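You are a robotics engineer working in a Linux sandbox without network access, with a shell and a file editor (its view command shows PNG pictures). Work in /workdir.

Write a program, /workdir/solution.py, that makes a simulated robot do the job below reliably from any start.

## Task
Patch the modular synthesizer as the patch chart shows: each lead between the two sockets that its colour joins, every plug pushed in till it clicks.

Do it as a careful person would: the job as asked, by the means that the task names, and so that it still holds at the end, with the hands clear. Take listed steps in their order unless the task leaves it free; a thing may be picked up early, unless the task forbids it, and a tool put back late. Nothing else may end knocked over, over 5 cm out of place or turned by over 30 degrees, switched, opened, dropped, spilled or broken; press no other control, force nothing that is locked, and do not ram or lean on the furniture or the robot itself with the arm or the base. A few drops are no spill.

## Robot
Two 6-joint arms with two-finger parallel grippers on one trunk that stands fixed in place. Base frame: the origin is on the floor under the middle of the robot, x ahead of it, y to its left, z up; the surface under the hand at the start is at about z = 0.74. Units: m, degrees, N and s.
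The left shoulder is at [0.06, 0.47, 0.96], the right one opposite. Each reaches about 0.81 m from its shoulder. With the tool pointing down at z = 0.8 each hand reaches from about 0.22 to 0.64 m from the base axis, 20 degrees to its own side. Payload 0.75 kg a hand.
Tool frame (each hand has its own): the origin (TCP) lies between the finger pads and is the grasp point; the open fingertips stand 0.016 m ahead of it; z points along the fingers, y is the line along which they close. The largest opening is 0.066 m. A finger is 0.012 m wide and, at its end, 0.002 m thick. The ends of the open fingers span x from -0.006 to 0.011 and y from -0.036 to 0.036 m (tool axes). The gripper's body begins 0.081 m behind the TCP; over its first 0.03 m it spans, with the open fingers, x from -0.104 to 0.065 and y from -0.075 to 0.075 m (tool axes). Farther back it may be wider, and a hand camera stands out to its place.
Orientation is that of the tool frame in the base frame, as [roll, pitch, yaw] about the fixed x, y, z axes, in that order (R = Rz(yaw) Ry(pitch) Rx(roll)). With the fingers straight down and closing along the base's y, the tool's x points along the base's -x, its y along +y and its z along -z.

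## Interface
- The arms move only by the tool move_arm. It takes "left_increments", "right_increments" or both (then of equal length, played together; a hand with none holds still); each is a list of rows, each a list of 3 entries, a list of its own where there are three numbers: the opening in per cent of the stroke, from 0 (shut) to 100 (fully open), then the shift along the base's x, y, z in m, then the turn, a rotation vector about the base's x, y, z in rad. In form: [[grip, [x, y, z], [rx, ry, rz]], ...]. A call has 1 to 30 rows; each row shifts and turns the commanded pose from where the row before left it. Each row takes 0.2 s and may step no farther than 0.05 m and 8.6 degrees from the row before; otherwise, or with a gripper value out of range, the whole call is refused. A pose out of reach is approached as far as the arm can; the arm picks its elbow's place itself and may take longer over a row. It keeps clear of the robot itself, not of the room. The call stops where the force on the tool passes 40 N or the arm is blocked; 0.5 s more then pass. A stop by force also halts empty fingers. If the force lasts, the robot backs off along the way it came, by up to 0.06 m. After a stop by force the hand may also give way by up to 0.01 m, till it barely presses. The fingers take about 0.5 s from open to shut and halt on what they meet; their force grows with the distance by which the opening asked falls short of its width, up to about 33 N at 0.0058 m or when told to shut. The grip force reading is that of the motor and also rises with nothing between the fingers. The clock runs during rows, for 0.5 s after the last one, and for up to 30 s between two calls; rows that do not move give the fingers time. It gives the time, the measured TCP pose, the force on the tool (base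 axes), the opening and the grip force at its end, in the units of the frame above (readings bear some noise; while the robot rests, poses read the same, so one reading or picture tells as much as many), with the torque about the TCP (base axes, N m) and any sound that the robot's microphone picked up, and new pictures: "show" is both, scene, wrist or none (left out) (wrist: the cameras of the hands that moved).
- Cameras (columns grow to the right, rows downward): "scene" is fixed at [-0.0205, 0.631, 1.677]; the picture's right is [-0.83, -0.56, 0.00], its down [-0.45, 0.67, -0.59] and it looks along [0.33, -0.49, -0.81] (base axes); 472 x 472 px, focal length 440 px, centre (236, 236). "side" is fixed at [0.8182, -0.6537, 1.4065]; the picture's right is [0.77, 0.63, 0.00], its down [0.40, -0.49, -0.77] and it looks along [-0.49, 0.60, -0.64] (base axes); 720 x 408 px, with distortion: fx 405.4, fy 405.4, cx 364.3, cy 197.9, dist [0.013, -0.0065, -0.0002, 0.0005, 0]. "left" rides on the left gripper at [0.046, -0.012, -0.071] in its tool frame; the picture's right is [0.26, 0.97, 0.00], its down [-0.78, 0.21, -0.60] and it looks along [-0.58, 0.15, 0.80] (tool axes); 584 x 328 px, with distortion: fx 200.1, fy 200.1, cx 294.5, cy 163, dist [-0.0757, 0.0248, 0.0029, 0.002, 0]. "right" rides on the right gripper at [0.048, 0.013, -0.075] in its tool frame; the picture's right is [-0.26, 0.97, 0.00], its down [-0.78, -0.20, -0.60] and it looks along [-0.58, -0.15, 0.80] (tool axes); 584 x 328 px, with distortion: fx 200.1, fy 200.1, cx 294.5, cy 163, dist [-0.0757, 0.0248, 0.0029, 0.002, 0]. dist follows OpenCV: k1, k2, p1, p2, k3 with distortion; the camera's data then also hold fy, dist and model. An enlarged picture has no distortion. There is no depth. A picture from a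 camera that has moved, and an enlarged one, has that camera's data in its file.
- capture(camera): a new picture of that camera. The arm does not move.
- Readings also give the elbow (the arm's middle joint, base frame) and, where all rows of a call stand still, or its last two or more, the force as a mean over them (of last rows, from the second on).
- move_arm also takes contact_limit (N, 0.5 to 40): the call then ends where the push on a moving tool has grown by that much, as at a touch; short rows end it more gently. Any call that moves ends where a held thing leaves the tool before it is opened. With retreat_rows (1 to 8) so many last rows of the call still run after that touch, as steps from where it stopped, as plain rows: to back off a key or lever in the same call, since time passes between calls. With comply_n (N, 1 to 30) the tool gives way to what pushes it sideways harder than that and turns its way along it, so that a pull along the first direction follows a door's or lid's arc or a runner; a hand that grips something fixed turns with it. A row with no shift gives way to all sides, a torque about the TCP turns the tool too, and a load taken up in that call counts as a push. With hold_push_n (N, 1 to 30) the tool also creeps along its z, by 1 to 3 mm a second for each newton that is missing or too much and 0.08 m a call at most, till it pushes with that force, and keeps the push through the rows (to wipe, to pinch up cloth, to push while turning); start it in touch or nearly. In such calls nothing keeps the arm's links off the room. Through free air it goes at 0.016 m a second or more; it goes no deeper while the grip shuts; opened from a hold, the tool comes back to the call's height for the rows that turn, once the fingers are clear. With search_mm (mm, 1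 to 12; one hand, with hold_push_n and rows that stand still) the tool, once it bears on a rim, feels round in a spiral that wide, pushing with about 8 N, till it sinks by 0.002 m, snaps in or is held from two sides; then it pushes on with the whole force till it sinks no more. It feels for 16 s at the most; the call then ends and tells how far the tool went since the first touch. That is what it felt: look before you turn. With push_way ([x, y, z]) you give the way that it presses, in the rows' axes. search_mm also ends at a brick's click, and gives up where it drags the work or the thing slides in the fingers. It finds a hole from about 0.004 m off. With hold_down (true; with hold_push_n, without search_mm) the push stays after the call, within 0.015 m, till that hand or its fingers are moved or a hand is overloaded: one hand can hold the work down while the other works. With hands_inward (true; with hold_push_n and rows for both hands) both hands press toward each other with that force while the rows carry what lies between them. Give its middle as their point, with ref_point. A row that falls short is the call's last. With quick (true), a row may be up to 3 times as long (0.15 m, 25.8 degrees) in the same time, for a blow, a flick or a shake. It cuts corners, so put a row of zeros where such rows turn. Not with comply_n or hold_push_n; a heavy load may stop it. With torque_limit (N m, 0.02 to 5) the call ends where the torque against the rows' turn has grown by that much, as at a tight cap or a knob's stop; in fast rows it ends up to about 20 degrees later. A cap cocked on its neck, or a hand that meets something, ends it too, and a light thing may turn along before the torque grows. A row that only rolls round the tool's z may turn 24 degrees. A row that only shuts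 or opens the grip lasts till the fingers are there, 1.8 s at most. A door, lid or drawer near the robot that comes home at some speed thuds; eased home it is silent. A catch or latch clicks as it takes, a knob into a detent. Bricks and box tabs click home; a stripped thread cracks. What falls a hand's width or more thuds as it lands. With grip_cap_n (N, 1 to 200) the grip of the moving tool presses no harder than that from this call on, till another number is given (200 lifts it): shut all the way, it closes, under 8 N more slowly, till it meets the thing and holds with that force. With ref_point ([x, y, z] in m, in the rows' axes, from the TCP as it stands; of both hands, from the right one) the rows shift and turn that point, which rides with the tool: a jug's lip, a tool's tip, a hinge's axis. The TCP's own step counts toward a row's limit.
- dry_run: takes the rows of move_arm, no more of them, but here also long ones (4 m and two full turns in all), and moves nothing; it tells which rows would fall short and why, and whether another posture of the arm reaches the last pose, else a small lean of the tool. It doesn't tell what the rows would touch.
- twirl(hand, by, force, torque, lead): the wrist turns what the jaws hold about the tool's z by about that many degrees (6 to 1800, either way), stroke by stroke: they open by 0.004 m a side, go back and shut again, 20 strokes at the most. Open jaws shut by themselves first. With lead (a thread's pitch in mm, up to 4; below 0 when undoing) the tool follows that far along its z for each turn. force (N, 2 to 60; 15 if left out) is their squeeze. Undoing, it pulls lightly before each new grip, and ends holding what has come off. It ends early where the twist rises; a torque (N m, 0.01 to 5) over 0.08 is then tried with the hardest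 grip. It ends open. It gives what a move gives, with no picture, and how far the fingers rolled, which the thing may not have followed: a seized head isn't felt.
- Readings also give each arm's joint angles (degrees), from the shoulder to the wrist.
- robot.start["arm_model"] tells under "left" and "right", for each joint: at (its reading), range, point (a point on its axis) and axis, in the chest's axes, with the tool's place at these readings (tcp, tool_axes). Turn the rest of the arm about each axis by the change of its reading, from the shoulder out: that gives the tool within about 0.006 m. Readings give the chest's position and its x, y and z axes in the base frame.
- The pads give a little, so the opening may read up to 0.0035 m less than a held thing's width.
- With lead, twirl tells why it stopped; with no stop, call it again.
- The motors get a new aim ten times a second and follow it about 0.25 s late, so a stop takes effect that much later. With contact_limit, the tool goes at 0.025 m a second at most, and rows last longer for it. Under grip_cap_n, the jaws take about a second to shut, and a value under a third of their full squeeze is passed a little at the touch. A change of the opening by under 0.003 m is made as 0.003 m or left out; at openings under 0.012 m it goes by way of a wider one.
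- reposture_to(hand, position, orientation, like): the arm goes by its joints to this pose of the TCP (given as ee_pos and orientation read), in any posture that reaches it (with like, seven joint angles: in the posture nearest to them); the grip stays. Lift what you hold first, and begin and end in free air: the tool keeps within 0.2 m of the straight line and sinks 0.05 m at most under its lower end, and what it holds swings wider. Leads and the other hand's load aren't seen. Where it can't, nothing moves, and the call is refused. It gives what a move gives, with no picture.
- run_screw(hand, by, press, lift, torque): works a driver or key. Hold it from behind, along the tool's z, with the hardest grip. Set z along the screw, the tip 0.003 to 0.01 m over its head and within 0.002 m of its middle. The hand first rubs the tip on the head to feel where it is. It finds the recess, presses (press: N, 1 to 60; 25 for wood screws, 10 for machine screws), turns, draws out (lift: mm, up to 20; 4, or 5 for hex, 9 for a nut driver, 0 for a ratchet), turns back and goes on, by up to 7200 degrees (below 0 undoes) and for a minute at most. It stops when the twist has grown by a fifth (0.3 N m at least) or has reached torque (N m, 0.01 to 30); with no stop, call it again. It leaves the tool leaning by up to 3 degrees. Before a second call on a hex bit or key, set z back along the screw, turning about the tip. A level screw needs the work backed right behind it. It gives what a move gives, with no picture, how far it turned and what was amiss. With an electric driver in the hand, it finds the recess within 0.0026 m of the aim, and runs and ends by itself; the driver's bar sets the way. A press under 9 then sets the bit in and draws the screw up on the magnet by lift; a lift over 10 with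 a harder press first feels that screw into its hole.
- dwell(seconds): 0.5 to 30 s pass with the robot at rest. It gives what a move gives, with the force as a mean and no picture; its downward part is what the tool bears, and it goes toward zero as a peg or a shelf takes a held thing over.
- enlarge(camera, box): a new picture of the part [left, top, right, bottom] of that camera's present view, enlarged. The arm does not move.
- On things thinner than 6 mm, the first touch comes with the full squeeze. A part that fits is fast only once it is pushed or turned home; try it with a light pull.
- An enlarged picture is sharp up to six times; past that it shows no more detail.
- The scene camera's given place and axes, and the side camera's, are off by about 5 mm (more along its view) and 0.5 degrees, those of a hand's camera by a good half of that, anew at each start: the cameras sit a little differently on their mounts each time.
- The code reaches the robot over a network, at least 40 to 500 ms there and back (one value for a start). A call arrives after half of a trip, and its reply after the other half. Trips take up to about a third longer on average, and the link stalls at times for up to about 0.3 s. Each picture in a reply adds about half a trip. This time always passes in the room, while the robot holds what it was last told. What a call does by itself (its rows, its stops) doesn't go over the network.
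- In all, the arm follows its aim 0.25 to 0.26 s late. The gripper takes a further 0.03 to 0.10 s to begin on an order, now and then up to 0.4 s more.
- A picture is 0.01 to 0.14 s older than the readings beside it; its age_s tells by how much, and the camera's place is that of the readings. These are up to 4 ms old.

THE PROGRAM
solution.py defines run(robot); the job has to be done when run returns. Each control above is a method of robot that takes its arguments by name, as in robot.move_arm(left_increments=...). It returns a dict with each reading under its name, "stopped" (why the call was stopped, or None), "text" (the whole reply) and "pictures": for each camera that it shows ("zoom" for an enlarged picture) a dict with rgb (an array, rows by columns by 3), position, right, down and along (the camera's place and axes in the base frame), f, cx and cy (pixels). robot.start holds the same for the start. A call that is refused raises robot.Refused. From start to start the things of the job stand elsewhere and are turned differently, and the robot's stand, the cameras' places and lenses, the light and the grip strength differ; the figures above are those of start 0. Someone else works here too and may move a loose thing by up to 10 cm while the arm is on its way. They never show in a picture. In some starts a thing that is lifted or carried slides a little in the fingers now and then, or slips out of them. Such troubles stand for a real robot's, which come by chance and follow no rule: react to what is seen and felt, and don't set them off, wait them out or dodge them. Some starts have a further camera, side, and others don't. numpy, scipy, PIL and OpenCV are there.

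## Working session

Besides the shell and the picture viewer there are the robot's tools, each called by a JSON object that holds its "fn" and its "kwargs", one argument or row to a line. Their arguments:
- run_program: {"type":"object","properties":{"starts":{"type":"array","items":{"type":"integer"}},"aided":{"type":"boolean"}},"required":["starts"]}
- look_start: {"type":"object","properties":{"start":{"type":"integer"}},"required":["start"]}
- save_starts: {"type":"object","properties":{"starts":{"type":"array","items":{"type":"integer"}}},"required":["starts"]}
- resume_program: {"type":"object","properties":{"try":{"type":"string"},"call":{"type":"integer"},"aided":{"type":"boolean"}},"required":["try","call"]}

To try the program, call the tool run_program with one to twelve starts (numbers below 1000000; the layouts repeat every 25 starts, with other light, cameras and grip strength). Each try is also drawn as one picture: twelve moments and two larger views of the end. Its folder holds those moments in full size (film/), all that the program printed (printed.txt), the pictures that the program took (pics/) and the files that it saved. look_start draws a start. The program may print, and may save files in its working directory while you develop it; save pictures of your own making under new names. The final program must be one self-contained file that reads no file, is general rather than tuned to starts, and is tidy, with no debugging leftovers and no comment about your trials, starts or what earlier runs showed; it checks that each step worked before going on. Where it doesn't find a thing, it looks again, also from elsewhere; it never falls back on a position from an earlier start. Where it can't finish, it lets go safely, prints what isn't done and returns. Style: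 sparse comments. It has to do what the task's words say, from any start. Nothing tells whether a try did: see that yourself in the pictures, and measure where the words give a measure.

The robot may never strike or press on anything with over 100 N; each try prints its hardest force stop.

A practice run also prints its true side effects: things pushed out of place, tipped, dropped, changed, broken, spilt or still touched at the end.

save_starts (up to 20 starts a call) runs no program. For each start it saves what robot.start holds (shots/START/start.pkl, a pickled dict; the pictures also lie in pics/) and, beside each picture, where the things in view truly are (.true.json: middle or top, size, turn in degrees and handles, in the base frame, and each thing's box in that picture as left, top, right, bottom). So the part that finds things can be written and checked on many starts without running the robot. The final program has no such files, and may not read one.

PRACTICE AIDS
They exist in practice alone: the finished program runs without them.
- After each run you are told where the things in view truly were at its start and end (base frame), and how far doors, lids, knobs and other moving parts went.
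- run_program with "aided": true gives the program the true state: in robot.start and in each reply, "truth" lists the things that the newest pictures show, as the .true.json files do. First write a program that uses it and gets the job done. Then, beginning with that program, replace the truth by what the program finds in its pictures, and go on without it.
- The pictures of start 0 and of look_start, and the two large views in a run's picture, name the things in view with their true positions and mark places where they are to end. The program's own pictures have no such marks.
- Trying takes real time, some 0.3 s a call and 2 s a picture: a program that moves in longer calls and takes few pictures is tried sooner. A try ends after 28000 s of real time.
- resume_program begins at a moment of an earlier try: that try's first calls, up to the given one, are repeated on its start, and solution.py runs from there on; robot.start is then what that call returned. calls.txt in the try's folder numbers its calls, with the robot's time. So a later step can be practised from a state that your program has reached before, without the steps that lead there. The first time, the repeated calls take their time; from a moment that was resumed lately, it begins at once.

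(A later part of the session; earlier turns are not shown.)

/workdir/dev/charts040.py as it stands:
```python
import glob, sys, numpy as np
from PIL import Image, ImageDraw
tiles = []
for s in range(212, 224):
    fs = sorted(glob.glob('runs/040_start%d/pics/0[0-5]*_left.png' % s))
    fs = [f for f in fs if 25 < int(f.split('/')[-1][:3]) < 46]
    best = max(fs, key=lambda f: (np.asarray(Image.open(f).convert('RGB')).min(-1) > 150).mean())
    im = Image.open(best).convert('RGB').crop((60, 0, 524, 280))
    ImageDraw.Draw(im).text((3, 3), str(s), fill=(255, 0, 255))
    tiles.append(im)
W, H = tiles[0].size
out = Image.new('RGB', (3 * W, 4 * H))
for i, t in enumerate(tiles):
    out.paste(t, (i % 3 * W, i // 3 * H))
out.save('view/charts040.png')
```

View /workdir/view/charts040.png

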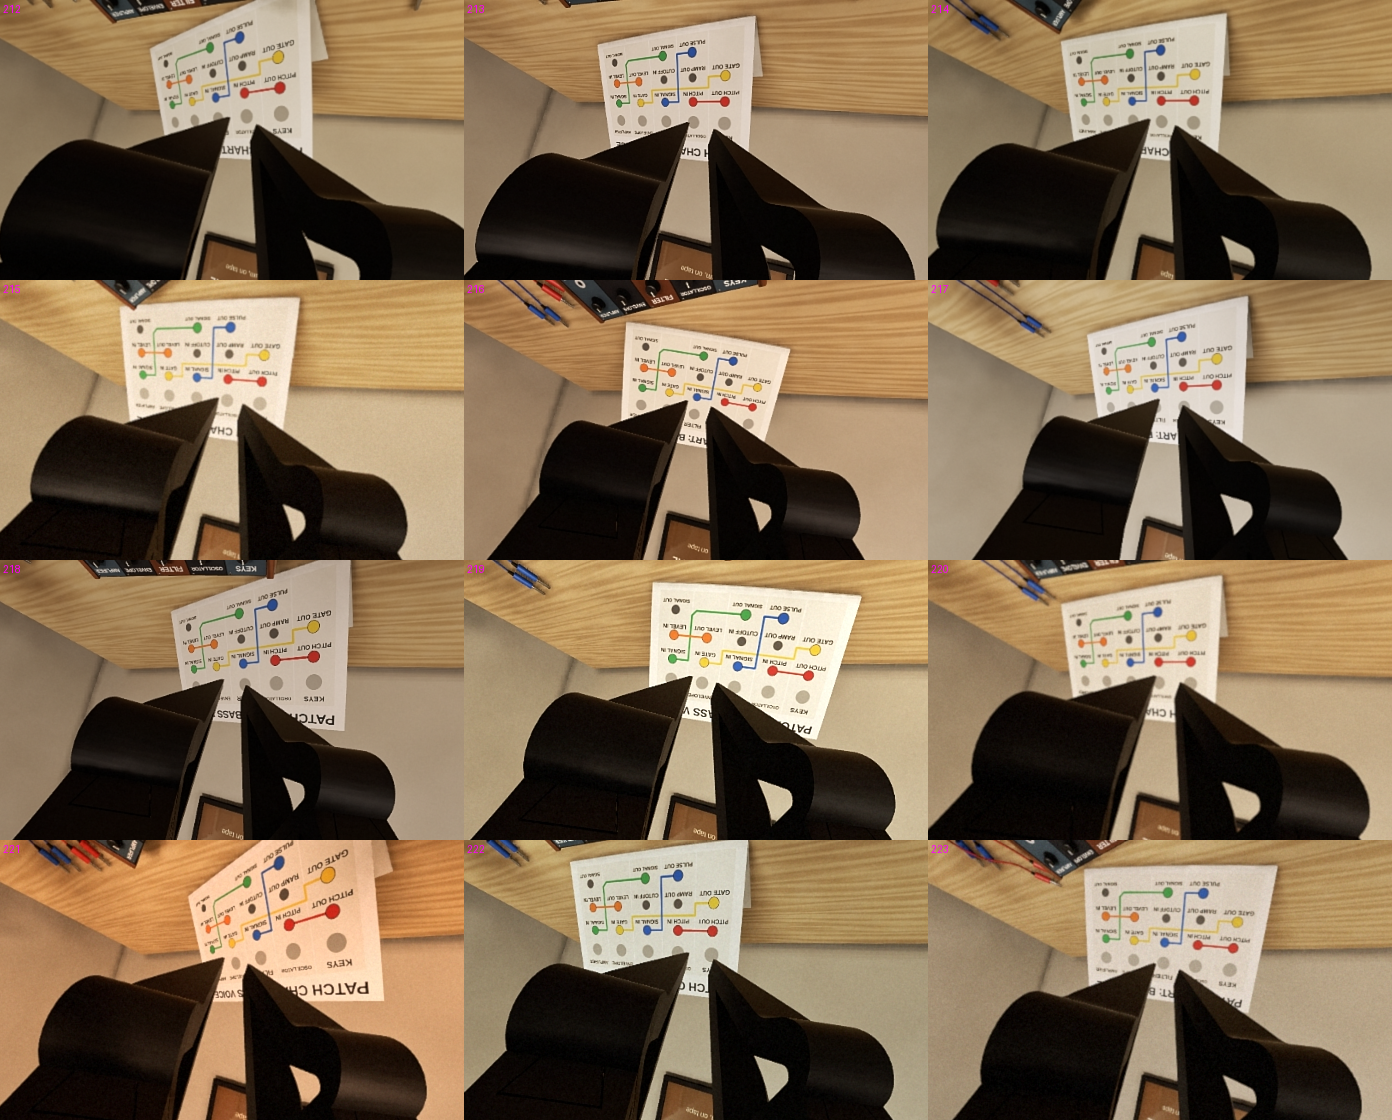

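{"fn": "run_program", "kwargs": {
  "starts": [224,225,226,227,228,229,230,231,232,233,234,235]
}}

```text
start 224: the program ran to its end; ended at 1108 s after 481 calls; force stops 0; side effects: none; picture: runs/041_start224/film.png
truly, at the start (base frame, m): red synthesizer lead middle [0.38, -0.39, 0.744]; red synthesizer plug middle [0.513, -0.324, 0.747], turned 109.0 degrees; red synthesizer plug middle [0.526, -0.366, 0.747], turned 106.0 degrees; yellow synthesizer lead middle [0.466, 0.236, 0.743]; yellow synthesizer plug middle [0.595, 0.269, 0.747], turned 117.0 degrees; yellow synthesizer plug middle [0.615, 0.23, 0.747], turned 117.0 degrees; blue synthesizer lead middle [0.282, -0.403, 0.743]; blue synthesizer plug middle [0.427, -0.436, 0.748], turned 73.0 degrees; blue synthesizer plug middle [0.411, -0.477, 0.747], turned 68.0 degrees; green synthesizer lead middle [0.326, 0.351, 0.743]; green synthesizer plug middle [0.46, 0.415, 0.747], turned 107.0 degrees; green synthesizer plug middle [0.473, 0.374, 0.747], turned 107.0 degrees; orange synthesizer lead middle [0.352, 0.194, 0.743]; orange synthesizer plug middle [0.498, 0.215, 0.747], turned 90.0 degrees; orange synthesizer plug middle [0.498, 0.171, 0.747], turned 90.0 degrees; modular keys knob middle [0.516, 0.037, 0.807], turned to -0.0 degrees (shut -135.0, open 135.0)
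truly, at the end (base frame, m): red synthesizer lead middle [0.516, -0.064, 0.872]; red synthesizer plug middle [0.476, 0.041, 0.808], turned -121.0 degrees; red synthesizer plug middle [0.47, -0.025, 0.808], turned 12.0 degrees; yellow synthesizer lead middle [0.372, -0.047, 0.835]; yellow synthesizer plug middle [0.458, -0.157, 0.808], turned -7.0 degrees; yellow synthesizer plug middle [0.43, 0.045, 0.808], turned 158.0 degrees; blue synthesizer lead middle [0.47, -0.043, 0.839]; blue synthesizer plug middle [0.378, -0.017, 0.808], turned 154.0 degrees; blue synthesizer plug middle [0.464, -0.091, 0.808], turned 138.0 degrees; green synthesizer lead middle [0.369, -0.18, 0.876]; green synthesizer plug middle [0.372, -0.083, 0.808], turned 6.0 degrees; green synthesizer plug middle [0.452, -0.222, 0.808], turned -163.0 degrees; orange synthesizer lead middle [0.335, -0.178, 0.884]; orange synthesizer plug middle [0.412, -0.153, 0.808], turned 7.0 degrees; orange synthesizer plug middle [0.406, -0.218, 0.808], turned -117.0 degrees; modular amplifier knob middle [0.493, -0.226, 0.807], turned to -0.0 degrees (shut -135.0, open 135.0)
truly, parts that move: modular keys knob turns from -135 (shut) to 135 (open) degrees: -0 at the start, -0 to -0 on the way, -0 at the end; modular envelope knob turns from -135 (shut) to 135 (open) degrees: -0 at the start, -0 to -0 on the way, 0 at the end; modular amplifier knob turns from -135 (shut) to 135 (open) degrees: -0 at the start, -0 to -0 on the way, -0 at the end; modular oscillator knob turns from -135 (shut) to 135 (open) degrees: -0 at the start, -0 to -0 on the way, 0 at the end; modular filter knob turns from -135 (shut) to 135 (open) degrees: -0 at the start, -0 to -0 on the way, -0 at the end
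All leads are patched.

start 225: the program ran to its end; ended at 1068 s after 482 calls; force stops 0; side effects: none; picture: runs/041_start225/film.png
truly, at the start (base frame, m): red synthesizer lead middle [0.341, -0.21, 0.743]; red synthesizer plug middle [0.489, -0.205, 0.747], turned 83.0 degrees; red synthesizer plug middle [0.484, -0.249, 0.747], turned 83.0 degrees; yellow synthesizer lead middle [0.291, 0.439, 0.743]; yellow synthesizer plug middle [0.44, 0.432, 0.747], turned 79.0 degrees; yellow synthesizer plug middle [0.431, 0.389, 0.747], turned 79.0 degrees; blue synthesizer lead middle [0.431, -0.393, 0.743]; blue synthesizer plug middle [0.549, -0.302, 0.747], turned 119.0 degrees; blue synthesizer plug middle [0.57, -0.341, 0.747], turned 119.0 degrees; green synthesizer lead middle [0.381, 0.549, 0.743]; green synthesizer plug middle [0.529, 0.534, 0.747], turned 76.0 degrees; green synthesizer plug middle [0.518, 0.491, 0.747], turned 76.0 degrees; orange synthesizer lead middle [0.414, 0.32, 0.743]; orange synthesizer plug middle [0.561, 0.301, 0.747], turned 74.0 degrees; orange synthesizer plug middle [0.549, 0.259, 0.747], turned 74.0 degrees; modular envelope knob middle [0.487, -0.044, 0.807], turned to -0.0 degrees (shut -135.0, open 135.0)
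truly, at the end (base frame, m): red synthesizer lead middle [0.449, 0.05, 0.852]; red synthesizer plug middle [0.465, 0.157, 0.808], turned -2.0 degrees; red synthesizer plug middle [0.459, 0.092, 0.808], turned -160.0 degrees; yellow synthesizer lead middle [0.391, 0.074, 0.831]; yellow synthesizer plug middle [0.419, 0.162, 0.808], turned 67.0 degrees; yellow synthesizer plug middle [0.446, -0.04, 0.808], turned -14.0 degrees; blue synthesizer lead middle [0.38, 0.005, 0.83]; blue synthesizer plug middle [0.453, 0.026, 0.808], turned -167.0 degrees; blue synthesizer plug middle [0.367, 0.1, 0.808], turned 105.0 degrees; green synthesizer lead middle [0.452, 0.026, 0.86]; green synthesizer plug middle [0.44, -0.106, 0.808], turned 70.0 degrees; green synthesizer plug middle [0.361, 0.034, 0.808], turned 3.0 degrees; orange synthesizer lead middle [0.349, -0.047, 0.918]; orange synthesizer plug middle [0.401, -0.036, 0.808], turned -20.0 degrees; orange synthesizer plug middle [0.394, -0.101, 0.808], turned 172.0 degrees; modular keys knob middle [0.506, 0.153, 0.807], turned to -0.0 degrees (shut -135.0, open 135.0)
truly, parts that move: modular envelope knob turns from -135 (shut) to 135 (open) degrees: -0 at the start, -0 to -0 on the way, -0 at the end; modular keys knob turns from -135 (shut) to 135 (open) degrees: -0 at the start, -0 to -0 on the way, -0 at the end; modular oscillator knob turns from -135 (shut) to 135 (open) degrees: -0 at the start, -0 to -0 on the way, -0 at the end; modular amplifier knob turns from -135 (shut) to 135 (open) degrees: -0 at the start, -0 to -0 on the way, -0 at the end; modular filter knob turns from -135 (shut) to 135 (open) degrees: -0 at the start, -0 to -0 on the way, 0 at the end
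All leads are patched.

start 226: the program ran to its end; ended at 1058 s after 477 calls; force stops 0; side effects: none; picture: runs/041_start226/film.png
truly, at the start (base frame, m): red synthesizer lead middle [0.472, -0.308, 0.743]; red synthesizer plug middle [0.62, -0.292, 0.747], turned 87.0 degrees; red synthesizer plug middle [0.618, -0.337, 0.747], turned 87.0 degrees; yellow synthesizer lead middle [0.478, 0.256, 0.743]; yellow synthesizer plug middle [0.607, 0.329, 0.747], turned 111.0 degrees; yellow synthesizer plug middle [0.623, 0.288, 0.747], turned 111.0 degrees; blue synthesizer lead middle [0.445, -0.504, 0.743]; blue synthesizer plug middle [0.568, -0.422, 0.747], turned 115.0 degrees; blue synthesizer plug middle [0.587, -0.461, 0.747], turned 115.0 degrees; green synthesizer lead middle [0.514, 0.512, 0.743]; green synthesizer plug middle [0.652, 0.456, 0.747], turned 59.0 degrees; green synthesizer plug middle [0.63, 0.418, 0.747], turned 59.0 degrees; orange synthesizer lead middle [0.385, 0.152, 0.743]; orange synthesizer plug middle [0.529, 0.189, 0.747], turned 96.0 degrees; orange synthesizer plug middle [0.534, 0.145, 0.747], turned 96.0 degrees; modular keys knob middle [0.544, 0.067, 0.807], turned to -0.0 degrees (shut -135.0, open 135.0)
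truly, at the end (base frame, m): red synthesizer lead middle [0.451, -0.001, 0.872]; red synthesizer plug middle [0.504, 0.061, 0.808], turned 22.0 degrees; red synthesizer plug middle [0.514, -0.004, 0.808], turned -161.0 degrees; yellow synthesizer lead middle [0.432, -0.027, 0.834]; yellow synthesizer plug middle [0.533, -0.135, 0.808], turned -29.0 degrees; yellow synthesizer plug middle [0.458, 0.054, 0.808], turned -161.0 degrees; blue synthesizer lead middle [0.449, -0.103, 0.83]; blue synthesizer plug middle [0.524, -0.069, 0.808], turned 136.0 degrees; blue synthesizer plug middle [0.423, -0.018, 0.808], turned 111.0 degrees; green synthesizer lead middle [0.53, -0.073, 0.848]; green synthesizer plug middle [0.544, -0.2, 0.808], turned 61.0 degrees; green synthesizer plug middle [0.433, -0.083, 0.808], turned -19.0 degrees; orange synthesizer lead middle [0.477, -0.104, 0.892]; orange synthesizer plug middle [0.488, -0.142, 0.808], turned -26.0 degrees; orange synthesizer plug middle [0.498, -0.207, 0.808], turned -176.0 degrees; modular amplifier knob middle [0.584, -0.194, 0.807], turned to -0.0 degrees (shut -135.0, open 135.0)
truly, parts that move: modular keys knob turns from -135 (shut) to 135 (open) degrees: -0 at the start, -0 to -0 on the way, -0 at the end; modular amplifier knob turns from -135 (shut) to 135 (open) degrees: -0 at the start, -0 to -0 on the way, -0 at the end; modular oscillator knob turns from -135 (shut) to 135 (open) degrees: -0 at the start, -0 to -0 on the way, 0 at the end; modular envelope knob turns from -135 (shut) to 135 (open) degrees: -0 at the start, -0 to -0 on the way, -0 at the end; modular filter knob turns from -135 (shut) to 135 (open) degrees: -0 at the start, -0 to -0 on the way, -0 at the end
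All leads are patched.

start 227: the program ran to its end; ended at 1105 s after 463 calls; force stops 0; side effects: none; picture: runs/041_start227/film.png
truly, at the start (base frame, m): red synthesizer lead middle [0.323, -0.287, 0.743]; red synthesizer plug middle [0.465, -0.238, 0.747], turned 103.0 degrees; red synthesizer plug middle [0.468, -0.28, 0.747], turned 96.0 degrees; yellow synthesizer lead middle [0.462, 0.332, 0.743]; yellow synthesizer plug middle [0.608, 0.359, 0.747], turned 92.0 degrees; yellow synthesizer plug middle [0.609, 0.315, 0.747], turned 92.0 degrees; blue synthesizer lead middle [0.34, -0.343, 0.744]; blue synthesizer plug middle [0.487, -0.391, 0.747], turned 62.0 degrees; blue synthesizer plug middle [0.455, -0.426, 0.747], turned 71.0 degrees; green synthesizer lead middle [0.342, 0.565, 0.743]; green synthesizer plug middle [0.476, 0.501, 0.747], turned 56.0 degrees; green synthesizer plug middle [0.452, 0.464, 0.747], turned 56.0 degrees; orange synthesizer lead middle [0.466, 0.244, 0.743]; orange synthesizer plug middle [0.612, 0.266, 0.747], turned 90.0 degrees; orange synthesizer plug middle [0.613, 0.222, 0.747], turned 90.0 degrees; modular keys knob middle [0.51, 0.136, 0.807], turned to -0.0 degrees (shut -135.0, open 135.0)
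truly, at the end (base frame, m): red synthesizer lead middle [0.511, 0.032, 0.85]; red synthesizer plug middle [0.469, 0.132, 0.808], turned -60.0 degrees; red synthesizer plug middle [0.475, 0.067, 0.808], turned 15.0 degrees; yellow synthesizer lead middle [0.384, 0.041, 0.852]; yellow synthesizer plug middle [0.487, -0.065, 0.808], turned -21.0 degrees; yellow synthesizer plug middle [0.423, 0.128, 0.808], turned -110.0 degrees; blue synthesizer lead middle [0.407, -0.037, 0.829]; blue synthesizer plug middle [0.481, 0.001, 0.808], turned -169.0 degrees; blue synthesizer plug middle [0.383, 0.058, 0.808], turned 85.0 degrees; green synthesizer lead middle [0.488, 0.0, 0.863]; green synthesizer plug middle [0.493, -0.13, 0.808], turned 77.0 degrees; green synthesizer plug middle [0.389, -0.007, 0.808], turned -14.0 degrees; orange synthesizer lead middle [0.433, -0.033, 0.897]; orange synthesizer plug middle [0.441, -0.069, 0.808], turned -25.0 degrees; orange synthesizer plug middle [0.447, -0.135, 0.808], turned 157.0 degrees; modular keys knob middle [0.51, 0.136, 0.807], turned to 0.0 degrees (shut -135.0, open 135.0)
truly, parts that move: modular keys knob turns from -135 (shut) to 135 (open) degrees: -0 at the start, -0 to -0 on the way, 0 at the end; modular oscillator knob turns from -135 (shut) to 135 (open) degrees: -0 at the start, -0 to -0 on the way, 0 at the end; modular amplifier knob turns from -135 (shut) to 135 (open) degrees: -0 at the start, -0 to -0 on the way, 0 at the end; modular envelope knob turns from -135 (shut) to 135 (open) degrees: -0 at the start, -0 to -0 on the way, 0 at the end; modular filter knob turns from -135 (shut) to 135 (open) degrees: -0 at the start, -0 to -0 on the way, 0 at the end
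All leads are patched.

start 228: the program ran to its end; ended at 1262 s after 516 calls; force stops 0; side effects: none; picture: runs/041_start228/film.png
truly, at the start (base frame, m): red synthesizer lead middle [0.338, -0.286, 0.743]; red synthesizer plug middle [0.485, -0.305, 0.747], turned 74.0 degrees; red synthesizer plug middle [0.473, -0.347, 0.747], turned 74.0 degrees; yellow synthesizer lead middle [0.313, 0.334, 0.744]; yellow synthesizer plug middle [0.461, 0.35, 0.747], turned 88.0 degrees; yellow synthesizer plug middle [0.459, 0.306, 0.747], turned 88.0 degrees; blue synthesizer lead middle [0.303, -0.461, 0.743]; blue synthesizer plug middle [0.448, -0.428, 0.747], turned 94.0 degrees; blue synthesizer plug middle [0.451, -0.472, 0.747], turned 94.0 degrees; green synthesizer lead middle [0.407, 0.313, 0.743]; green synthesizer plug middle [0.552, 0.344, 0.747], turned 94.0 degrees; green synthesizer plug middle [0.555, 0.3, 0.747], turned 94.0 degrees; orange synthesizer lead middle [0.34, 0.23, 0.743]; orange synthesizer plug middle [0.485, 0.199, 0.747], turned 69.0 degrees; orange synthesizer plug middle [0.47, 0.158, 0.747], turned 69.0 degrees; modular keys knob middle [0.469, 0.064, 0.807], turned to -0.0 degrees (shut -135.0, open 135.0)
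truly, at the end (base frame, m): red synthesizer lead middle [0.446, -0.051, 0.86]; red synthesizer plug middle [0.437, -0.006, 0.808], turned 83.0 degrees; red synthesizer plug middle [0.429, 0.059, 0.808], turned 126.0 degrees; yellow synthesizer lead middle [0.357, -0.034, 0.837]; yellow synthesizer plug middle [0.383, 0.053, 0.808], turned 110.0 degrees; yellow synthesizer plug middle [0.453, -0.137, 0.808], turned -35.0 degrees; blue synthesizer lead middle [0.345, -0.045, 0.835]; blue synthesizer plug middle [0.346, -0.018, 0.808], turned 11.0 degrees; blue synthesizer plug middle [0.445, -0.072, 0.808], turned -170.0 degrees; green synthesizer lead middle [0.364, -0.191, 0.834]; green synthesizer plug middle [0.354, -0.083, 0.808], turned -38.0 degrees; green synthesizer plug middle [0.461, -0.203, 0.808], turned 165.0 degrees; orange synthesizer lead middle [0.45, -0.106, 0.868]; orange synthesizer plug middle [0.408, -0.143, 0.808], turned -50.0 degrees; orange synthesizer plug middle [0.416, -0.208, 0.808], turned 138.0 degrees; modular amplifier knob middle [0.502, -0.198, 0.807], turned to 0.0 degrees (shut -135.0, open 135.0)
truly, parts that move: modular keys knob turns from -135 (shut) to 135 (open) degrees: -0 at the start, -0 to -0 on the way, 0 at the end; modular amplifier knob turns from -135 (shut) to 135 (open) degrees: -0 at the start, -0 to -0 on the way, 0 at the end; modular oscillator knob turns from -135 (shut) to 135 (open) degrees: -0 at the start, -0 to -0 on the way, 0 at the end; modular envelope knob turns from -135 (shut) to 135 (open) degrees: -0 at the start, -0 to -0 on the way, 0 at the end; modular filter knob turns from -135 (shut) to 135 (open) degrees: -0 at the start, -0 to -0 on the way, -0 at the end
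All leads are patched.

start 229: the program ran to its end; ended at 1459 s after 647 calls; force stops 0; side effects: none; picture: runs/041_start229/film.png
truly, at the start (base frame, m): red synthesizer lead middle [0.423, -0.407, 0.743]; red synthesizer plug middle [0.563, -0.357, 0.747], turned 101.0 degrees; red synthesizer plug middle [0.571, -0.401, 0.747], turned 101.0 degrees; yellow synthesizer lead middle [0.438, 0.31, 0.743]; yellow synthesizer plug middle [0.584, 0.279, 0.747], turned 68.0 degrees; yellow synthesizer plug middle [0.567, 0.239, 0.747], turned 71.0 degrees; blue synthesizer lead middle [0.457, -0.542, 0.743]; blue synthesizer plug middle [0.591, -0.478, 0.747], turned 107.0 degrees; blue synthesizer plug middle [0.604, -0.52, 0.747], turned 107.0 degrees; green synthesizer lead middle [0.374, 0.301, 0.744]; green synthesizer plug middle [0.502, 0.373, 0.748], turned 106.0 degrees; green synthesizer plug middle [0.52, 0.334, 0.747], turned 108.0 degrees; orange synthesizer lead middle [0.494, 0.094, 0.743]; orange synthesizer plug middle [0.639, 0.079, 0.747], turned 82.0 degrees; orange synthesizer plug middle [0.633, 0.035, 0.747], turned 82.0 degrees; modular keys knob middle [0.5, 0.037, 0.807], turned to -0.0 degrees (shut -135.0, open 135.0)
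truly, at the end (base frame, m): red synthesizer lead middle [0.493, -0.064, 0.84]; red synthesizer plug middle [0.457, -0.028, 0.808], turned -168.0 degrees; red synthesizer plug middle [0.459, 0.038, 0.808], turned 71.0 degrees; yellow synthesizer lead middle [0.362, -0.044, 0.846]; yellow synthesizer plug middle [0.413, 0.039, 0.808], turned 81.0 degrees; yellow synthesizer plug middle [0.455, -0.16, 0.808], turned 5.0 degrees; blue synthesizer lead middle [0.359, -0.112, 0.826]; blue synthesizer plug middle [0.456, -0.094, 0.808], turned 114.0 degrees; blue synthesizer plug middle [0.365, -0.026, 0.808], turned 111.0 degrees; green synthesizer lead middle [0.456, -0.096, 0.861]; green synthesizer plug middle [0.364, -0.092, 0.808], turned -165.0 degrees; green synthesizer plug middle [0.454, -0.226, 0.808], turned -104.0 degrees; orange synthesizer lead middle [0.44, -0.128, 0.876]; orange synthesizer plug middle [0.408, -0.225, 0.808], turned 122.0 degrees; orange synthesizer plug middle [0.409, -0.159, 0.808], turned -23.0 degrees; modular amplifier knob middle [0.495, -0.227, 0.807], turned to 0.0 degrees (shut -135.0, open 135.0)
truly, parts that move: modular keys knob turns from -135 (shut) to 135 (open) degrees: -0 at the start, -0 to -0 on the way, 0 at the end; modular amplifier knob turns from -135 (shut) to 135 (open) degrees: -0 at the start, -0 to -0 on the way, 0 at the end; modular oscillator knob turns from -135 (shut) to 135 (open) degrees: -0 at the start, -0 to -0 on the way, 0 at the end; modular envelope knob turns from -135 (shut) to 135 (open) degrees: -0 at the start, -0 to -0 on the way, 0 at the end; modular filter knob turns from -135 (shut) to 135 (open) degrees: -0 at the start, -0 to -0 on the way, -0 at the end
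orange lead: the left hand missed the plug
orange lead: the left hand missed the plug
orange lead: the left hand missed the plug
All leads are patched.

start 230: the program ran to its end; ended at 1145 s after 523 calls; force stops 1, the hardest at 40 N; side effects: none; picture: runs/041_start230/film.png
truly, at the start (base frame, m): red synthesizer lead middle [0.441, -0.269, 0.743]; red synthesizer plug middle [0.589, -0.256, 0.747], turned 87.0 degrees; red synthesizer plug middle [0.586, -0.3, 0.747], turned 87.0 degrees; yellow synthesizer lead middle [0.534, 0.315, 0.743]; yellow synthesizer plug middle [0.666, 0.336, 0.747], turned 112.0 degrees; yellow synthesizer plug middle [0.682, 0.295, 0.747], turned 112.0 degrees; blue synthesizer lead middle [0.511, -0.397, 0.743]; blue synthesizer plug middle [0.657, -0.367, 0.747], turned 93.0 degrees; blue synthesizer plug middle [0.659, -0.411, 0.747], turned 93.0 degrees; green synthesizer lead middle [0.398, 0.481, 0.743]; green synthesizer plug middle [0.543, 0.515, 0.747], turned 95.0 degrees; green synthesizer plug middle [0.547, 0.471, 0.747], turned 95.0 degrees; orange synthesizer lead middle [0.442, 0.187, 0.743]; orange synthesizer plug middle [0.551, 0.288, 0.747], turned 124.0 degrees; orange synthesizer plug middle [0.576, 0.251, 0.747], turned 124.0 degrees; modular synthesizer middle [0.504, -0.013, 0.771], turned -77.0 degrees
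truly, at the end (base frame, m): red synthesizer lead middle [0.432, 0.064, 0.876]; red synthesizer plug middle [0.496, 0.118, 0.808], turned -28.0 degrees; red synthesizer plug middle [0.508, 0.053, 0.808], turned -160.0 degrees; yellow synthesizer lead middle [0.495, 0.067, 0.833]; yellow synthesizer plug middle [0.534, -0.076, 0.808], turned -29.0 degrees; yellow synthesizer plug middle [0.45, 0.109, 0.808], turned 179.0 degrees; blue synthesizer lead middle [0.43, -0.033, 0.84]; blue synthesizer plug middle [0.418, 0.035, 0.808], turned -6.0 degrees; blue synthesizer plug middle [0.521, -0.012, 0.808], turned -165.0 degrees; green synthesizer lead middle [0.442, -0.123, 0.834]; green synthesizer plug middle [0.431, -0.03, 0.808], turned -24.0 degrees; green synthesizer plug middle [0.546, -0.141, 0.808], turned 165.0 degrees; orange synthesizer lead middle [0.566, -0.077, 0.849]; orange synthesizer plug middle [0.501, -0.15, 0.808], turned 79.0 degrees; orange synthesizer plug middle [0.489, -0.085, 0.808], turned 152.0 degrees; modular keys knob middle [0.536, 0.126, 0.807], turned to -0.0 degrees (shut -135.0, open 135.0)
truly, parts that move: modular keys knob turns from -135 (shut) to 135 (open) degrees: -0 at the start, -0 to -0 on the way, -0 at the end; modular oscillator knob turns from -135 (shut) to 135 (open) degrees: -0 at the start, -0 to -0 on the way, -0 at the end; modular envelope knob turns from -135 (shut) to 135 (open) degrees: -0 at the start, -0 to -0 on the way, -0 at the end; modular amplifier knob turns from -135 (shut) to 135 (open) degrees: -0 at the start, -0 to -0 on the way, -0 at the end; modular filter knob turns from -135 (shut) to 135 (open) degrees: -0 at the start, -0 to -0 on the way, 0 at the end
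yellow lead: no steady view of the yellow plug
yellow lead: no steady view of the yellow plug
green lead: the right arm fell short: stopped in row 12 (right hand): the force on the tool passed its limit at 40 N (the readings are from after the stop); the commanded pose is now the measured one
All leads are patched.

start 231: the program ran to its end; ended at 1554 s after 620 calls; force stops 0; side effects: none; picture: runs/041_start231/film.png
truly, at the start (base frame, m): red synthesizer lead middle [0.3, -0.117, 0.743]; red synthesizer plug middle [0.445, -0.148, 0.747], turned 69.0 degrees; red synthesizer plug middle [0.429, -0.189, 0.747], turned 69.0 degrees; yellow synthesizer lead middle [0.401, 0.402, 0.743]; yellow synthesizer plug middle [0.529, 0.477, 0.747], turned 112.0 degrees; yellow synthesizer plug middle [0.545, 0.436, 0.747], turned 112.0 degrees; blue synthesizer lead middle [0.481, -0.075, 0.743]; blue synthesizer plug middle [0.621, -0.123, 0.747], turned 63.0 degrees; blue synthesizer plug middle [0.601, -0.163, 0.747], turned 63.0 degrees; green synthesizer lead middle [0.406, 0.649, 0.743]; green synthesizer plug middle [0.552, 0.621, 0.747], turned 70.0 degrees; green synthesizer plug middle [0.537, 0.579, 0.747], turned 70.0 degrees; orange synthesizer lead middle [0.3, 0.361, 0.744]; orange synthesizer plug middle [0.448, 0.368, 0.748], turned 86.0 degrees; orange synthesizer plug middle [0.444, 0.324, 0.747], turned 84.0 degrees; modular synthesizer middle [0.482, 0.107, 0.771], turned -84.0 degrees
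truly, at the end (base frame, m): red synthesizer lead middle [0.497, 0.128, 0.864]; red synthesizer plug middle [0.494, 0.234, 0.808], turned 85.0 degrees; red synthesizer plug middle [0.508, 0.169, 0.808], turned -146.0 degrees; yellow synthesizer lead middle [0.483, 0.17, 0.844]; yellow synthesizer plug middle [0.536, 0.04, 0.808], turned 40.0 degrees; yellow synthesizer plug middle [0.449, 0.224, 0.808], turned -13.0 degrees; blue synthesizer lead middle [0.484, 0.096, 0.834]; blue synthesizer plug middle [0.522, 0.105, 0.808], turned 22.0 degrees; blue synthesizer plug middle [0.418, 0.15, 0.808], turned 111.0 degrees; green synthesizer lead middle [0.529, 0.104, 0.86]; green synthesizer plug middle [0.55, -0.024, 0.808], turned 83.0 degrees; green synthesizer plug middle [0.432, 0.085, 0.808], turned -11.0 degrees; orange synthesizer lead middle [0.446, 0.007, 0.918]; orange synthesizer plug middle [0.491, 0.03, 0.808], turned -19.0 degrees; orange synthesizer plug middle [0.505, -0.034, 0.808], turned -176.0 degrees; modular keys knob middle [0.534, 0.242, 0.807], turned to 0.0 degrees (shut -135.0, open 135.0)
truly, parts that move: modular keys knob turns from -135 (shut) to 135 (open) degrees: -0 at the start, -0 to -0 on the way, 0 at the end; modular oscillator knob turns from -135 (shut) to 135 (open) degrees: -0 at the start, -0 to -0 on the way, 0 at the end; modular envelope knob turns from -135 (shut) to 135 (open) degrees: -0 at the start, -0 to -0 on the way, 0 at the end; modular amplifier knob turns from -135 (shut) to 135 (open) degrees: -0 at the start, -0 to -0 on the way, 0 at the end; modular filter knob turns from -135 (shut) to 135 (open) degrees: 0 at the start, 0 to 0 on the way, -0 at the end
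blue lead: no loose blue plug was found
All leads are patched.

start 232: the program ran to its end; ended at 1257 s after 554 calls; force stops 0; side effects: none; picture: runs/041_start232/film.png
truly, at the start (base frame, m): red synthesizer lead middle [0.559, -0.203, 0.743]; red synthesizer plug middle [0.7, -0.25, 0.747], turned 63.0 degrees; red synthesizer plug middle [0.68, -0.29, 0.747], turned 63.0 degrees; yellow synthesizer lead middle [0.54, 0.215, 0.745]; yellow synthesizer plug middle [0.658, 0.302, 0.747], turned 114.0 degrees; yellow synthesizer plug middle [0.676, 0.261, 0.747], turned 114.0 degrees; blue synthesizer lead middle [0.318, -0.336, 0.742]; blue synthesizer plug middle [0.455, -0.395, 0.747], turned 59.0 degrees; blue synthesizer plug middle [0.432, -0.432, 0.747], turned 59.0 degrees; green synthesizer lead middle [0.373, 0.435, 0.743]; green synthesizer plug middle [0.521, 0.438, 0.747], turned 83.0 degrees; green synthesizer plug middle [0.515, 0.394, 0.747], turned 83.0 degrees; orange synthesizer lead middle [0.345, 0.312, 0.743]; orange synthesizer plug middle [0.474, 0.239, 0.747], turned 52.0 degrees; orange synthesizer plug middle [0.447, 0.204, 0.747], turned 52.0 degrees; modular synthesizer middle [0.498, -0.049, 0.771], turned -105.0 degrees
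truly, at the end (base frame, m): red synthesizer lead middle [0.57, 0.094, 0.854]; red synthesizer plug middle [0.554, 0.077, 0.808], turned -68.0 degrees; red synthesizer plug middle [0.54, 0.013, 0.808], turned -140.0 degrees; yellow synthesizer lead middle [0.493, -0.032, 0.844]; yellow synthesizer plug middle [0.51, -0.116, 0.808], turned -26.0 degrees; yellow synthesizer plug middle [0.509, 0.087, 0.808], turned 139.0 degrees; blue synthesizer lead middle [0.558, -0.029, 0.85]; blue synthesizer plug middle [0.45, 0.033, 0.808], turned -121.0 degrees; blue synthesizer plug middle [0.525, -0.052, 0.808], turned 141.0 degrees; green synthesizer lead middle [0.426, -0.131, 0.846]; green synthesizer plug middle [0.435, -0.031, 0.808], turned -15.0 degrees; green synthesizer plug middle [0.495, -0.18, 0.808], turned -102.0 degrees; orange synthesizer lead middle [0.496, -0.066, 0.882]; orange synthesizer plug middle [0.45, -0.17, 0.808], turned 76.0 degrees; orange synthesizer plug middle [0.465, -0.106, 0.808], turned -19.0 degrees; modular amplifier knob middle [0.535, -0.189, 0.807], turned to 0.0 degrees (shut -135.0, open 135.0)
truly, parts that move: modular amplifier knob turns from -135 (shut) to 135 (open) degrees: -0 at the start, -0 to -0 on the way, 0 at the end; modular oscillator knob turns from -135 (shut) to 135 (open) degrees: -0 at the start, -0 to -0 on the way, -0 at the end; modular envelope knob turns from -135 (shut) to 135 (open) degrees: -0 at the start, -0 to -0 on the way, 0 at the end; modular keys knob turns from -135 (shut) to 135 (open) degrees: -0 at the start, -0 to -0 on the way, 0 at the end; modular filter knob turns from -135 (shut) to 135 (open) degrees: -0 at the start, -0 to -0 on the way, 0 at the end
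All leads are patched.

start 233: the program ran to its end; ended at 1079 s after 490 calls; force stops 0; side effects: none; picture: runs/041_start233/film.png
truly, at the start (base frame, m): red synthesizer lead middle [0.428, -0.375, 0.744]; red synthesizer plug middle [0.573, -0.343, 0.747], turned 95.0 degrees; red synthesizer plug middle [0.574, -0.388, 0.747], turned 92.0 degrees; yellow synthesizer lead middle [0.37, 0.276, 0.743]; yellow synthesizer plug middle [0.518, 0.281, 0.747], turned 84.0 degrees; yellow synthesizer plug middle [0.514, 0.237, 0.747], turned 84.0 degrees; blue synthesizer lead middle [0.351, -0.412, 0.743]; blue synthesizer plug middle [0.494, -0.438, 0.748], turned 71.0 degrees; blue synthesizer plug middle [0.486, -0.479, 0.747], turned 72.0 degrees; green synthesizer lead middle [0.292, 0.409, 0.743]; green synthesizer plug middle [0.44, 0.416, 0.747], turned 85.0 degrees; green synthesizer plug middle [0.436, 0.373, 0.747], turned 85.0 degrees; orange synthesizer lead middle [0.354, 0.132, 0.743]; orange synthesizer plug middle [0.498, 0.166, 0.747], turned 95.0 degrees; orange synthesizer plug middle [0.502, 0.122, 0.747], turned 95.0 degrees; modular keys knob middle [0.554, 0.039, 0.807], turned to -0.0 degrees (shut -135.0, open 135.0)
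truly, at the end (base frame, m): red synthesizer lead middle [0.514, -0.081, 0.862]; red synthesizer plug middle [0.527, -0.034, 0.808], turned 137.0 degrees; red synthesizer plug middle [0.514, 0.03, 0.808], turned 119.0 degrees; yellow synthesizer lead middle [0.443, -0.068, 0.865]; yellow synthesizer plug middle [0.554, -0.164, 0.808], turned -29.0 degrees; yellow synthesizer plug middle [0.469, 0.021, 0.808], turned -144.0 degrees; blue synthesizer lead middle [0.558, -0.102, 0.854]; blue synthesizer plug middle [0.541, -0.099, 0.808], turned 85.0 degrees; blue synthesizer plug middle [0.437, -0.053, 0.808], turned -167.0 degrees; green synthesizer lead middle [0.468, -0.207, 0.827]; green synthesizer plug middle [0.45, -0.117, 0.808], turned -18.0 degrees; green synthesizer plug middle [0.567, -0.228, 0.808], turned -179.0 degrees; orange synthesizer lead middle [0.489, -0.141, 0.898]; orange synthesizer plug middle [0.509, -0.173, 0.808], turned -24.0 degrees; orange synthesizer plug middle [0.522, -0.238, 0.808], turned -154.0 degrees; modular amplifier knob middle [0.607, -0.22, 0.807], turned to 0.0 degrees (shut -135.0, open 135.0)
truly, parts that move: modular keys knob turns from -135 (shut) to 135 (open) degrees: -0 at the start, -0 to -0 on the way, 0 at the end; modular amplifier knob turns from -135 (shut) to 135 (open) degrees: -0 at the start, -0 to -0 on the way, 0 at the end; modular oscillator knob turns from -135 (shut) to 135 (open) degrees: -0 at the start, -0 to -0 on the way, -0 at the end; modular envelope knob turns from -135 (shut) to 135 (open) degrees: -0 at the start, -0 to -0 on the way, -0 at the end; modular filter knob turns from -135 (shut) to 135 (open) degrees: -0 at the start, -0 to -0 on the way, 0 at the end
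All leads are patched.

start 234: the program ran to its end; ended at 1200 s after 549 calls; force stops 0; side effects: none; picture: runs/041_start234/film.png
truly, at the start (base frame, m): red synthesizer lead middle [0.387, -0.366, 0.743]; red synthesizer plug middle [0.529, -0.325, 0.747], turned 97.0 degrees; red synthesizer plug middle [0.535, -0.369, 0.747], turned 97.0 degrees; yellow synthesizer lead middle [0.301, 0.335, 0.743]; yellow synthesizer plug middle [0.438, 0.277, 0.747], turned 58.0 degrees; yellow synthesizer plug middle [0.413, 0.238, 0.748], turned 60.0 degrees; blue synthesizer lead middle [0.423, -0.529, 0.743]; blue synthesizer plug middle [0.557, -0.466, 0.747], turned 107.0 degrees; blue synthesizer plug middle [0.57, -0.508, 0.747], turned 107.0 degrees; green synthesizer lead middle [0.341, 0.469, 0.743]; green synthesizer plug middle [0.479, 0.416, 0.747], turned 61.0 degrees; green synthesizer plug middle [0.458, 0.378, 0.747], turned 61.0 degrees; orange synthesizer lead middle [0.415, 0.242, 0.743]; orange synthesizer plug middle [0.56, 0.216, 0.747], turned 71.0 degrees; orange synthesizer plug middle [0.548, 0.173, 0.747], turned 71.0 degrees; modular keys knob middle [0.573, 0.03, 0.807], turned to -0.0 degrees (shut -135.0, open 135.0)
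truly, at the end (base frame, m): red synthesizer lead middle [0.51, 0.058, 0.821]; red synthesizer plug middle [0.538, -0.04, 0.808], turned -18.0 degrees; red synthesizer plug middle [0.532, 0.026, 0.808], turned -157.0 degrees; yellow synthesizer lead middle [0.543, -0.03, 0.831]; yellow synthesizer plug middle [0.549, -0.171, 0.808], turned -28.0 degrees; yellow synthesizer plug middle [0.486, 0.022, 0.808], turned -19.0 degrees; blue synthesizer lead middle [0.5, -0.128, 0.826]; blue synthesizer plug middle [0.446, -0.047, 0.808], turned -174.0 degrees; blue synthesizer plug middle [0.543, -0.105, 0.808], turned 133.0 degrees; green synthesizer lead middle [0.548, -0.108, 0.851]; green synthesizer plug middle [0.554, -0.237, 0.808], turned 62.0 degrees; green synthesizer plug middle [0.452, -0.113, 0.808], turned -4.0 degrees; orange synthesizer lead middle [0.441, -0.197, 0.899]; orange synthesizer plug middle [0.503, -0.175, 0.808], turned -18.0 degrees; orange synthesizer plug middle [0.508, -0.241, 0.808], turned -134.0 degrees; modular amplifier knob middle [0.595, -0.233, 0.807], turned to -0.0 degrees (shut -135.0, open 135.0)
truly, parts that move: modular keys knob turns from -135 (shut) to 135 (open) degrees: -0 at the start, -0 to -0 on the way, -0 at the end; modular amplifier knob turns from -135 (shut) to 135 (open) degrees: -0 at the start, -0 to -0 on the way, -0 at the end; modular oscillator knob turns from -135 (shut) to 135 (open) degrees: -0 at the start, -0 to -0 on the way, 0 at the end; modular envelope knob turns from -135 (shut) to 135 (open) degrees: -0 at the start, -0 to -0 on the way, -0 at the end; modular filter knob turns from -135 (shut) to 135 (open) degrees: -0 at the start, -0 to -0 on the way, -0 at the end
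red lead: no loose red plug was found
yellow lead: the yellow plug is not where it was
All leads are patched.

start 235: the program ran to its end; ended at 1210 s after 478 calls; force stops 0; side effects: none; picture: runs/041_start235/film.png
truly, at the start (base frame, m): red synthesizer lead middle [0.451, -0.266, 0.743]; red synthesizer plug middle [0.597, -0.245, 0.747], turned 90.0 degrees; red synthesizer plug middle [0.597, -0.289, 0.747], turned 90.0 degrees; yellow synthesizer lead middle [0.285, 0.329, 0.743]; yellow synthesizer plug middle [0.428, 0.368, 0.747], turned 97.0 degrees; yellow synthesizer plug middle [0.434, 0.325, 0.747], turned 97.0 degrees; blue synthesizer lead middle [0.41, -0.434, 0.743]; blue synthesizer plug middle [0.533, -0.352, 0.747], turned 115.0 degrees; blue synthesizer plug middle [0.552, -0.391, 0.747], turned 115.0 degrees; green synthesizer lead middle [0.355, 0.421, 0.743]; green synthesizer plug middle [0.492, 0.478, 0.747], turned 105.0 degrees; green synthesizer plug middle [0.503, 0.436, 0.747], turned 105.0 degrees; orange synthesizer lead middle [0.402, 0.297, 0.743]; orange synthesizer plug middle [0.551, 0.316, 0.747], turned 71.0 degrees; orange synthesizer plug middle [0.537, 0.274, 0.747], turned 71.0 degrees; modular synthesizer middle [0.51, 0.0, 0.771], turned -90.0 degrees
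truly, at the end (base frame, m): red synthesizer lead middle [0.47, 0.075, 0.894]; red synthesizer plug middle [0.532, 0.132, 0.808], turned -24.0 degrees; red synthesizer plug middle [0.532, 0.066, 0.808], turned -155.0 degrees; yellow synthesizer lead middle [0.572, 0.072, 0.841]; yellow synthesizer plug middle [0.533, -0.066, 0.808], turned -26.0 degrees; yellow synthesizer plug middle [0.486, 0.132, 0.808], turned 131.0 degrees; blue synthesizer lead middle [0.431, -0.008, 0.833]; blue synthesizer plug middle [0.44, 0.066, 0.808], turned -2.0 degrees; blue synthesizer plug middle [0.532, 0.0, 0.808], turned -161.0 degrees; green synthesizer lead middle [0.438, -0.096, 0.824]; green synthesizer plug middle [0.44, -0.001, 0.808], turned -14.0 degrees; green synthesizer plug middle [0.533, -0.132, 0.808], turned 154.0 degrees; orange synthesizer lead middle [0.544, -0.045, 0.848]; orange synthesizer plug middle [0.487, -0.066, 0.808], turned -19.0 degrees; orange synthesizer plug middle [0.487, -0.132, 0.808], turned 176.0 degrees; modular amplifier knob middle [0.574, -0.132, 0.807], turned to 0.0 degrees (shut -135.0, open 135.0)
truly, parts that move: modular amplifier knob turns from -135 (shut) to 135 (open) degrees: -0 at the start, -0 to -0 on the way, 0 at the end; modular keys knob turns from -135 (shut) to 135 (open) degrees: -0 at the start, -0 to -0 on the way, 0 at the end; modular oscillator knob turns from -135 (shut) to 135 (open) degrees: -0 at the start, -0 to -0 on the way, 0 at the end; modular envelope knob turns from -135 (shut) to 135 (open) degrees: -0 at the start, -0 to -0 on the way, 0 at the end; modular filter knob turns from -135 (shut) to 135 (open) degrees: -0 at the start, -0 to -0 on the way, -0 at the end
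All leads are patched.
```

```bash
cd /workdir; cat > dev/check041.py <<'EOF'
import numpy as np
T = {
224: ([.476,.041,.47,-.025,.458,-.157,.43,.045,.378,-.017,.464,-.091,.372,-.083,.452,-.222,.412,-.153,.406,-.218], (4,.493,-.226)),
225: ([.465,.157,.459,.092,.419,.162,.446,-.04,.453,.026,.367,.1,.44,-.106,.361,.034,.401,-.036,.394,-.101], (0,.506,.153)),
226: ([.504,.061,.514,-.004,.533,-.135,.458,.054,.524,-.069,.423,-.018,.544,-.2,.433,-.083,.488,-.142,.498,-.207], (4,.584,-.194)),
227: ([.469,.132,.475,.067,.487,-.065,.423,.128,.481,.001,.383,.058,.493,-.13,.389,-.007,.441,-.069,.447,-.135], (0,.51,.136)),
228: ([.437,-.006,.429,.059,.383,.053,.453,-.137,.346,-.018,.445,-.072,.354,-.083,.461,-.203,.408,-.143,.416,-.208], (4,.502,-.198)),
229: ([.457,-.028,.459,.038,.413,.039,.455,-.16,.456,-.094,.365,-.026,.364,-.092,.454,-.226,.408,-.225,.409,-.159], (4,.495,-.227)),
230: ([.496,.118,.508,.053,.534,-.076,.45,.109,.418,.035,.521,-.012,.431,-.03,.546,-.141,.501,-.15,.489,-.085], (0,.536,.126)),
231: ([.494,.234,.508,.169,.536,.04,.449,.224,.522,.105,.418,.15,.55,-.024,.432,.085,.491,.03,.505,-.034], (0,.534,.242)),
232: ([.554,.077,.54,.013,.51,-.116,.509,.087,.45,.033,.525,-.052,.435,-.031,.495,-.18,.45,-.17,.465,-.106], (4,.535,-.189)),
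233: ([.527,-.034,.514,.03,.554,-.164,.469,.021,.541,-.099,.437,-.053,.45,-.117,.567,-.228,.509,-.173,.522,-.238], (4,.607,-.22)),
234: ([.538,-.04,.532,.026,.549,-.171,.486,.022,.446,-.047,.543,-.105,.554,-.237,.452,-.113,.503,-.175,.508,-.241], (4,.595,-.233)),
235: ([.532,.132,.532,.066,.533,-.066,.486,.132,.44,.066,.532,0,.44,-.001,.533,-.132,.487,-.066,.487,-.132], (4,.574,-.132)),
}
P = [[(0,0),(1,0)],[(0,1),(3,0)],[(1,2),(2,0)],[(2,2),(4,0)],[(3,1),(4,1)]]
S = lambda c, r: (0.023-0.046*r, 0.132-0.066*c)
for s,(v,k) in T.items():
    p = np.array(v).reshape(5,2,2)
    p = np.array([q[np.argsort(-q[:,1])] for q in p]).reshape(-1,2)
    a = np.array([S(*x) for pair in P for x in pair] + [(0.064, 0.132-0.066*k[0])]); b = np.vstack([p, k[1:]])
    A, B = (a-a.mean(0))@[1,1j], (b-b.mean(0))@[1,1j]
    r = (B*A.conj()).sum(); r /= abs(r)
    c = b.mean(0)@[1,1j] - r*(a.mean(0)@[1,1j])
    print(s, 'yaw %.1f' % (np.degrees(np.angle(r))-90), 'centre %.3f %.3f' % (c.real, c.imag), 'worst miss %.1f mm' % (1000*abs(B-r*A).max()))
EOF
python3 dev/check041.py; sed -i 's/range(212, 224)/range(224, 236)/; s/040_start/041_start/; s/charts040/charts041/' dev/charts040.py; python3 dev/charts040.py
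head -5 runs/041_start231/calls.txt; grep -il "thud" runs/04[01]_*/calls.txt runs/04[01]_*/printed.txt; for r in 040_start213 040_start214 041_start230; do grep -n -i "stop" runs/$r/calls.txt | head -3; done; cmp solution.py runs/041_start231/solution.py && cmp solution.py runs/040_start212/solution.py && echo same
```

```text
224 yaw -95.2 centre 0.441 -0.089 worst miss 0.5 mm
225 yaw -95.4 centre 0.430 0.028 worst miss 0.6 mm
226 yaw -81.4 centre 0.501 -0.073 worst miss 0.7 mm
227 yaw -84.8 centre 0.458 -0.001 worst miss 0.6 mm
228 yaw -82.9 centre 0.422 -0.075 worst miss 0.6 mm
229 yaw -91.1 centre 0.433 -0.094 worst miss 0.5 mm
230 yaw -78.9 centre 0.498 -0.016 worst miss 0.6 mm
231 yaw -77.8 centre 0.499 0.100 worst miss 0.4 mm
232 yaw -102.9 centre 0.502 -0.047 worst miss 0.6 mm
233 yaw -78.4 centre 0.518 -0.104 worst miss 0.6 mm
234 yaw -85.2 centre 0.520 -0.107 worst miss 0.5 mm
235 yaw -89.7 centre 0.509 -0.000 worst miss 0.7 mm
1 1.7 s move_arm
2 5.7 s move_arm
3 6.1 s capture
4 8.8 s move_arm
5 12.4 s move_arm
same
```

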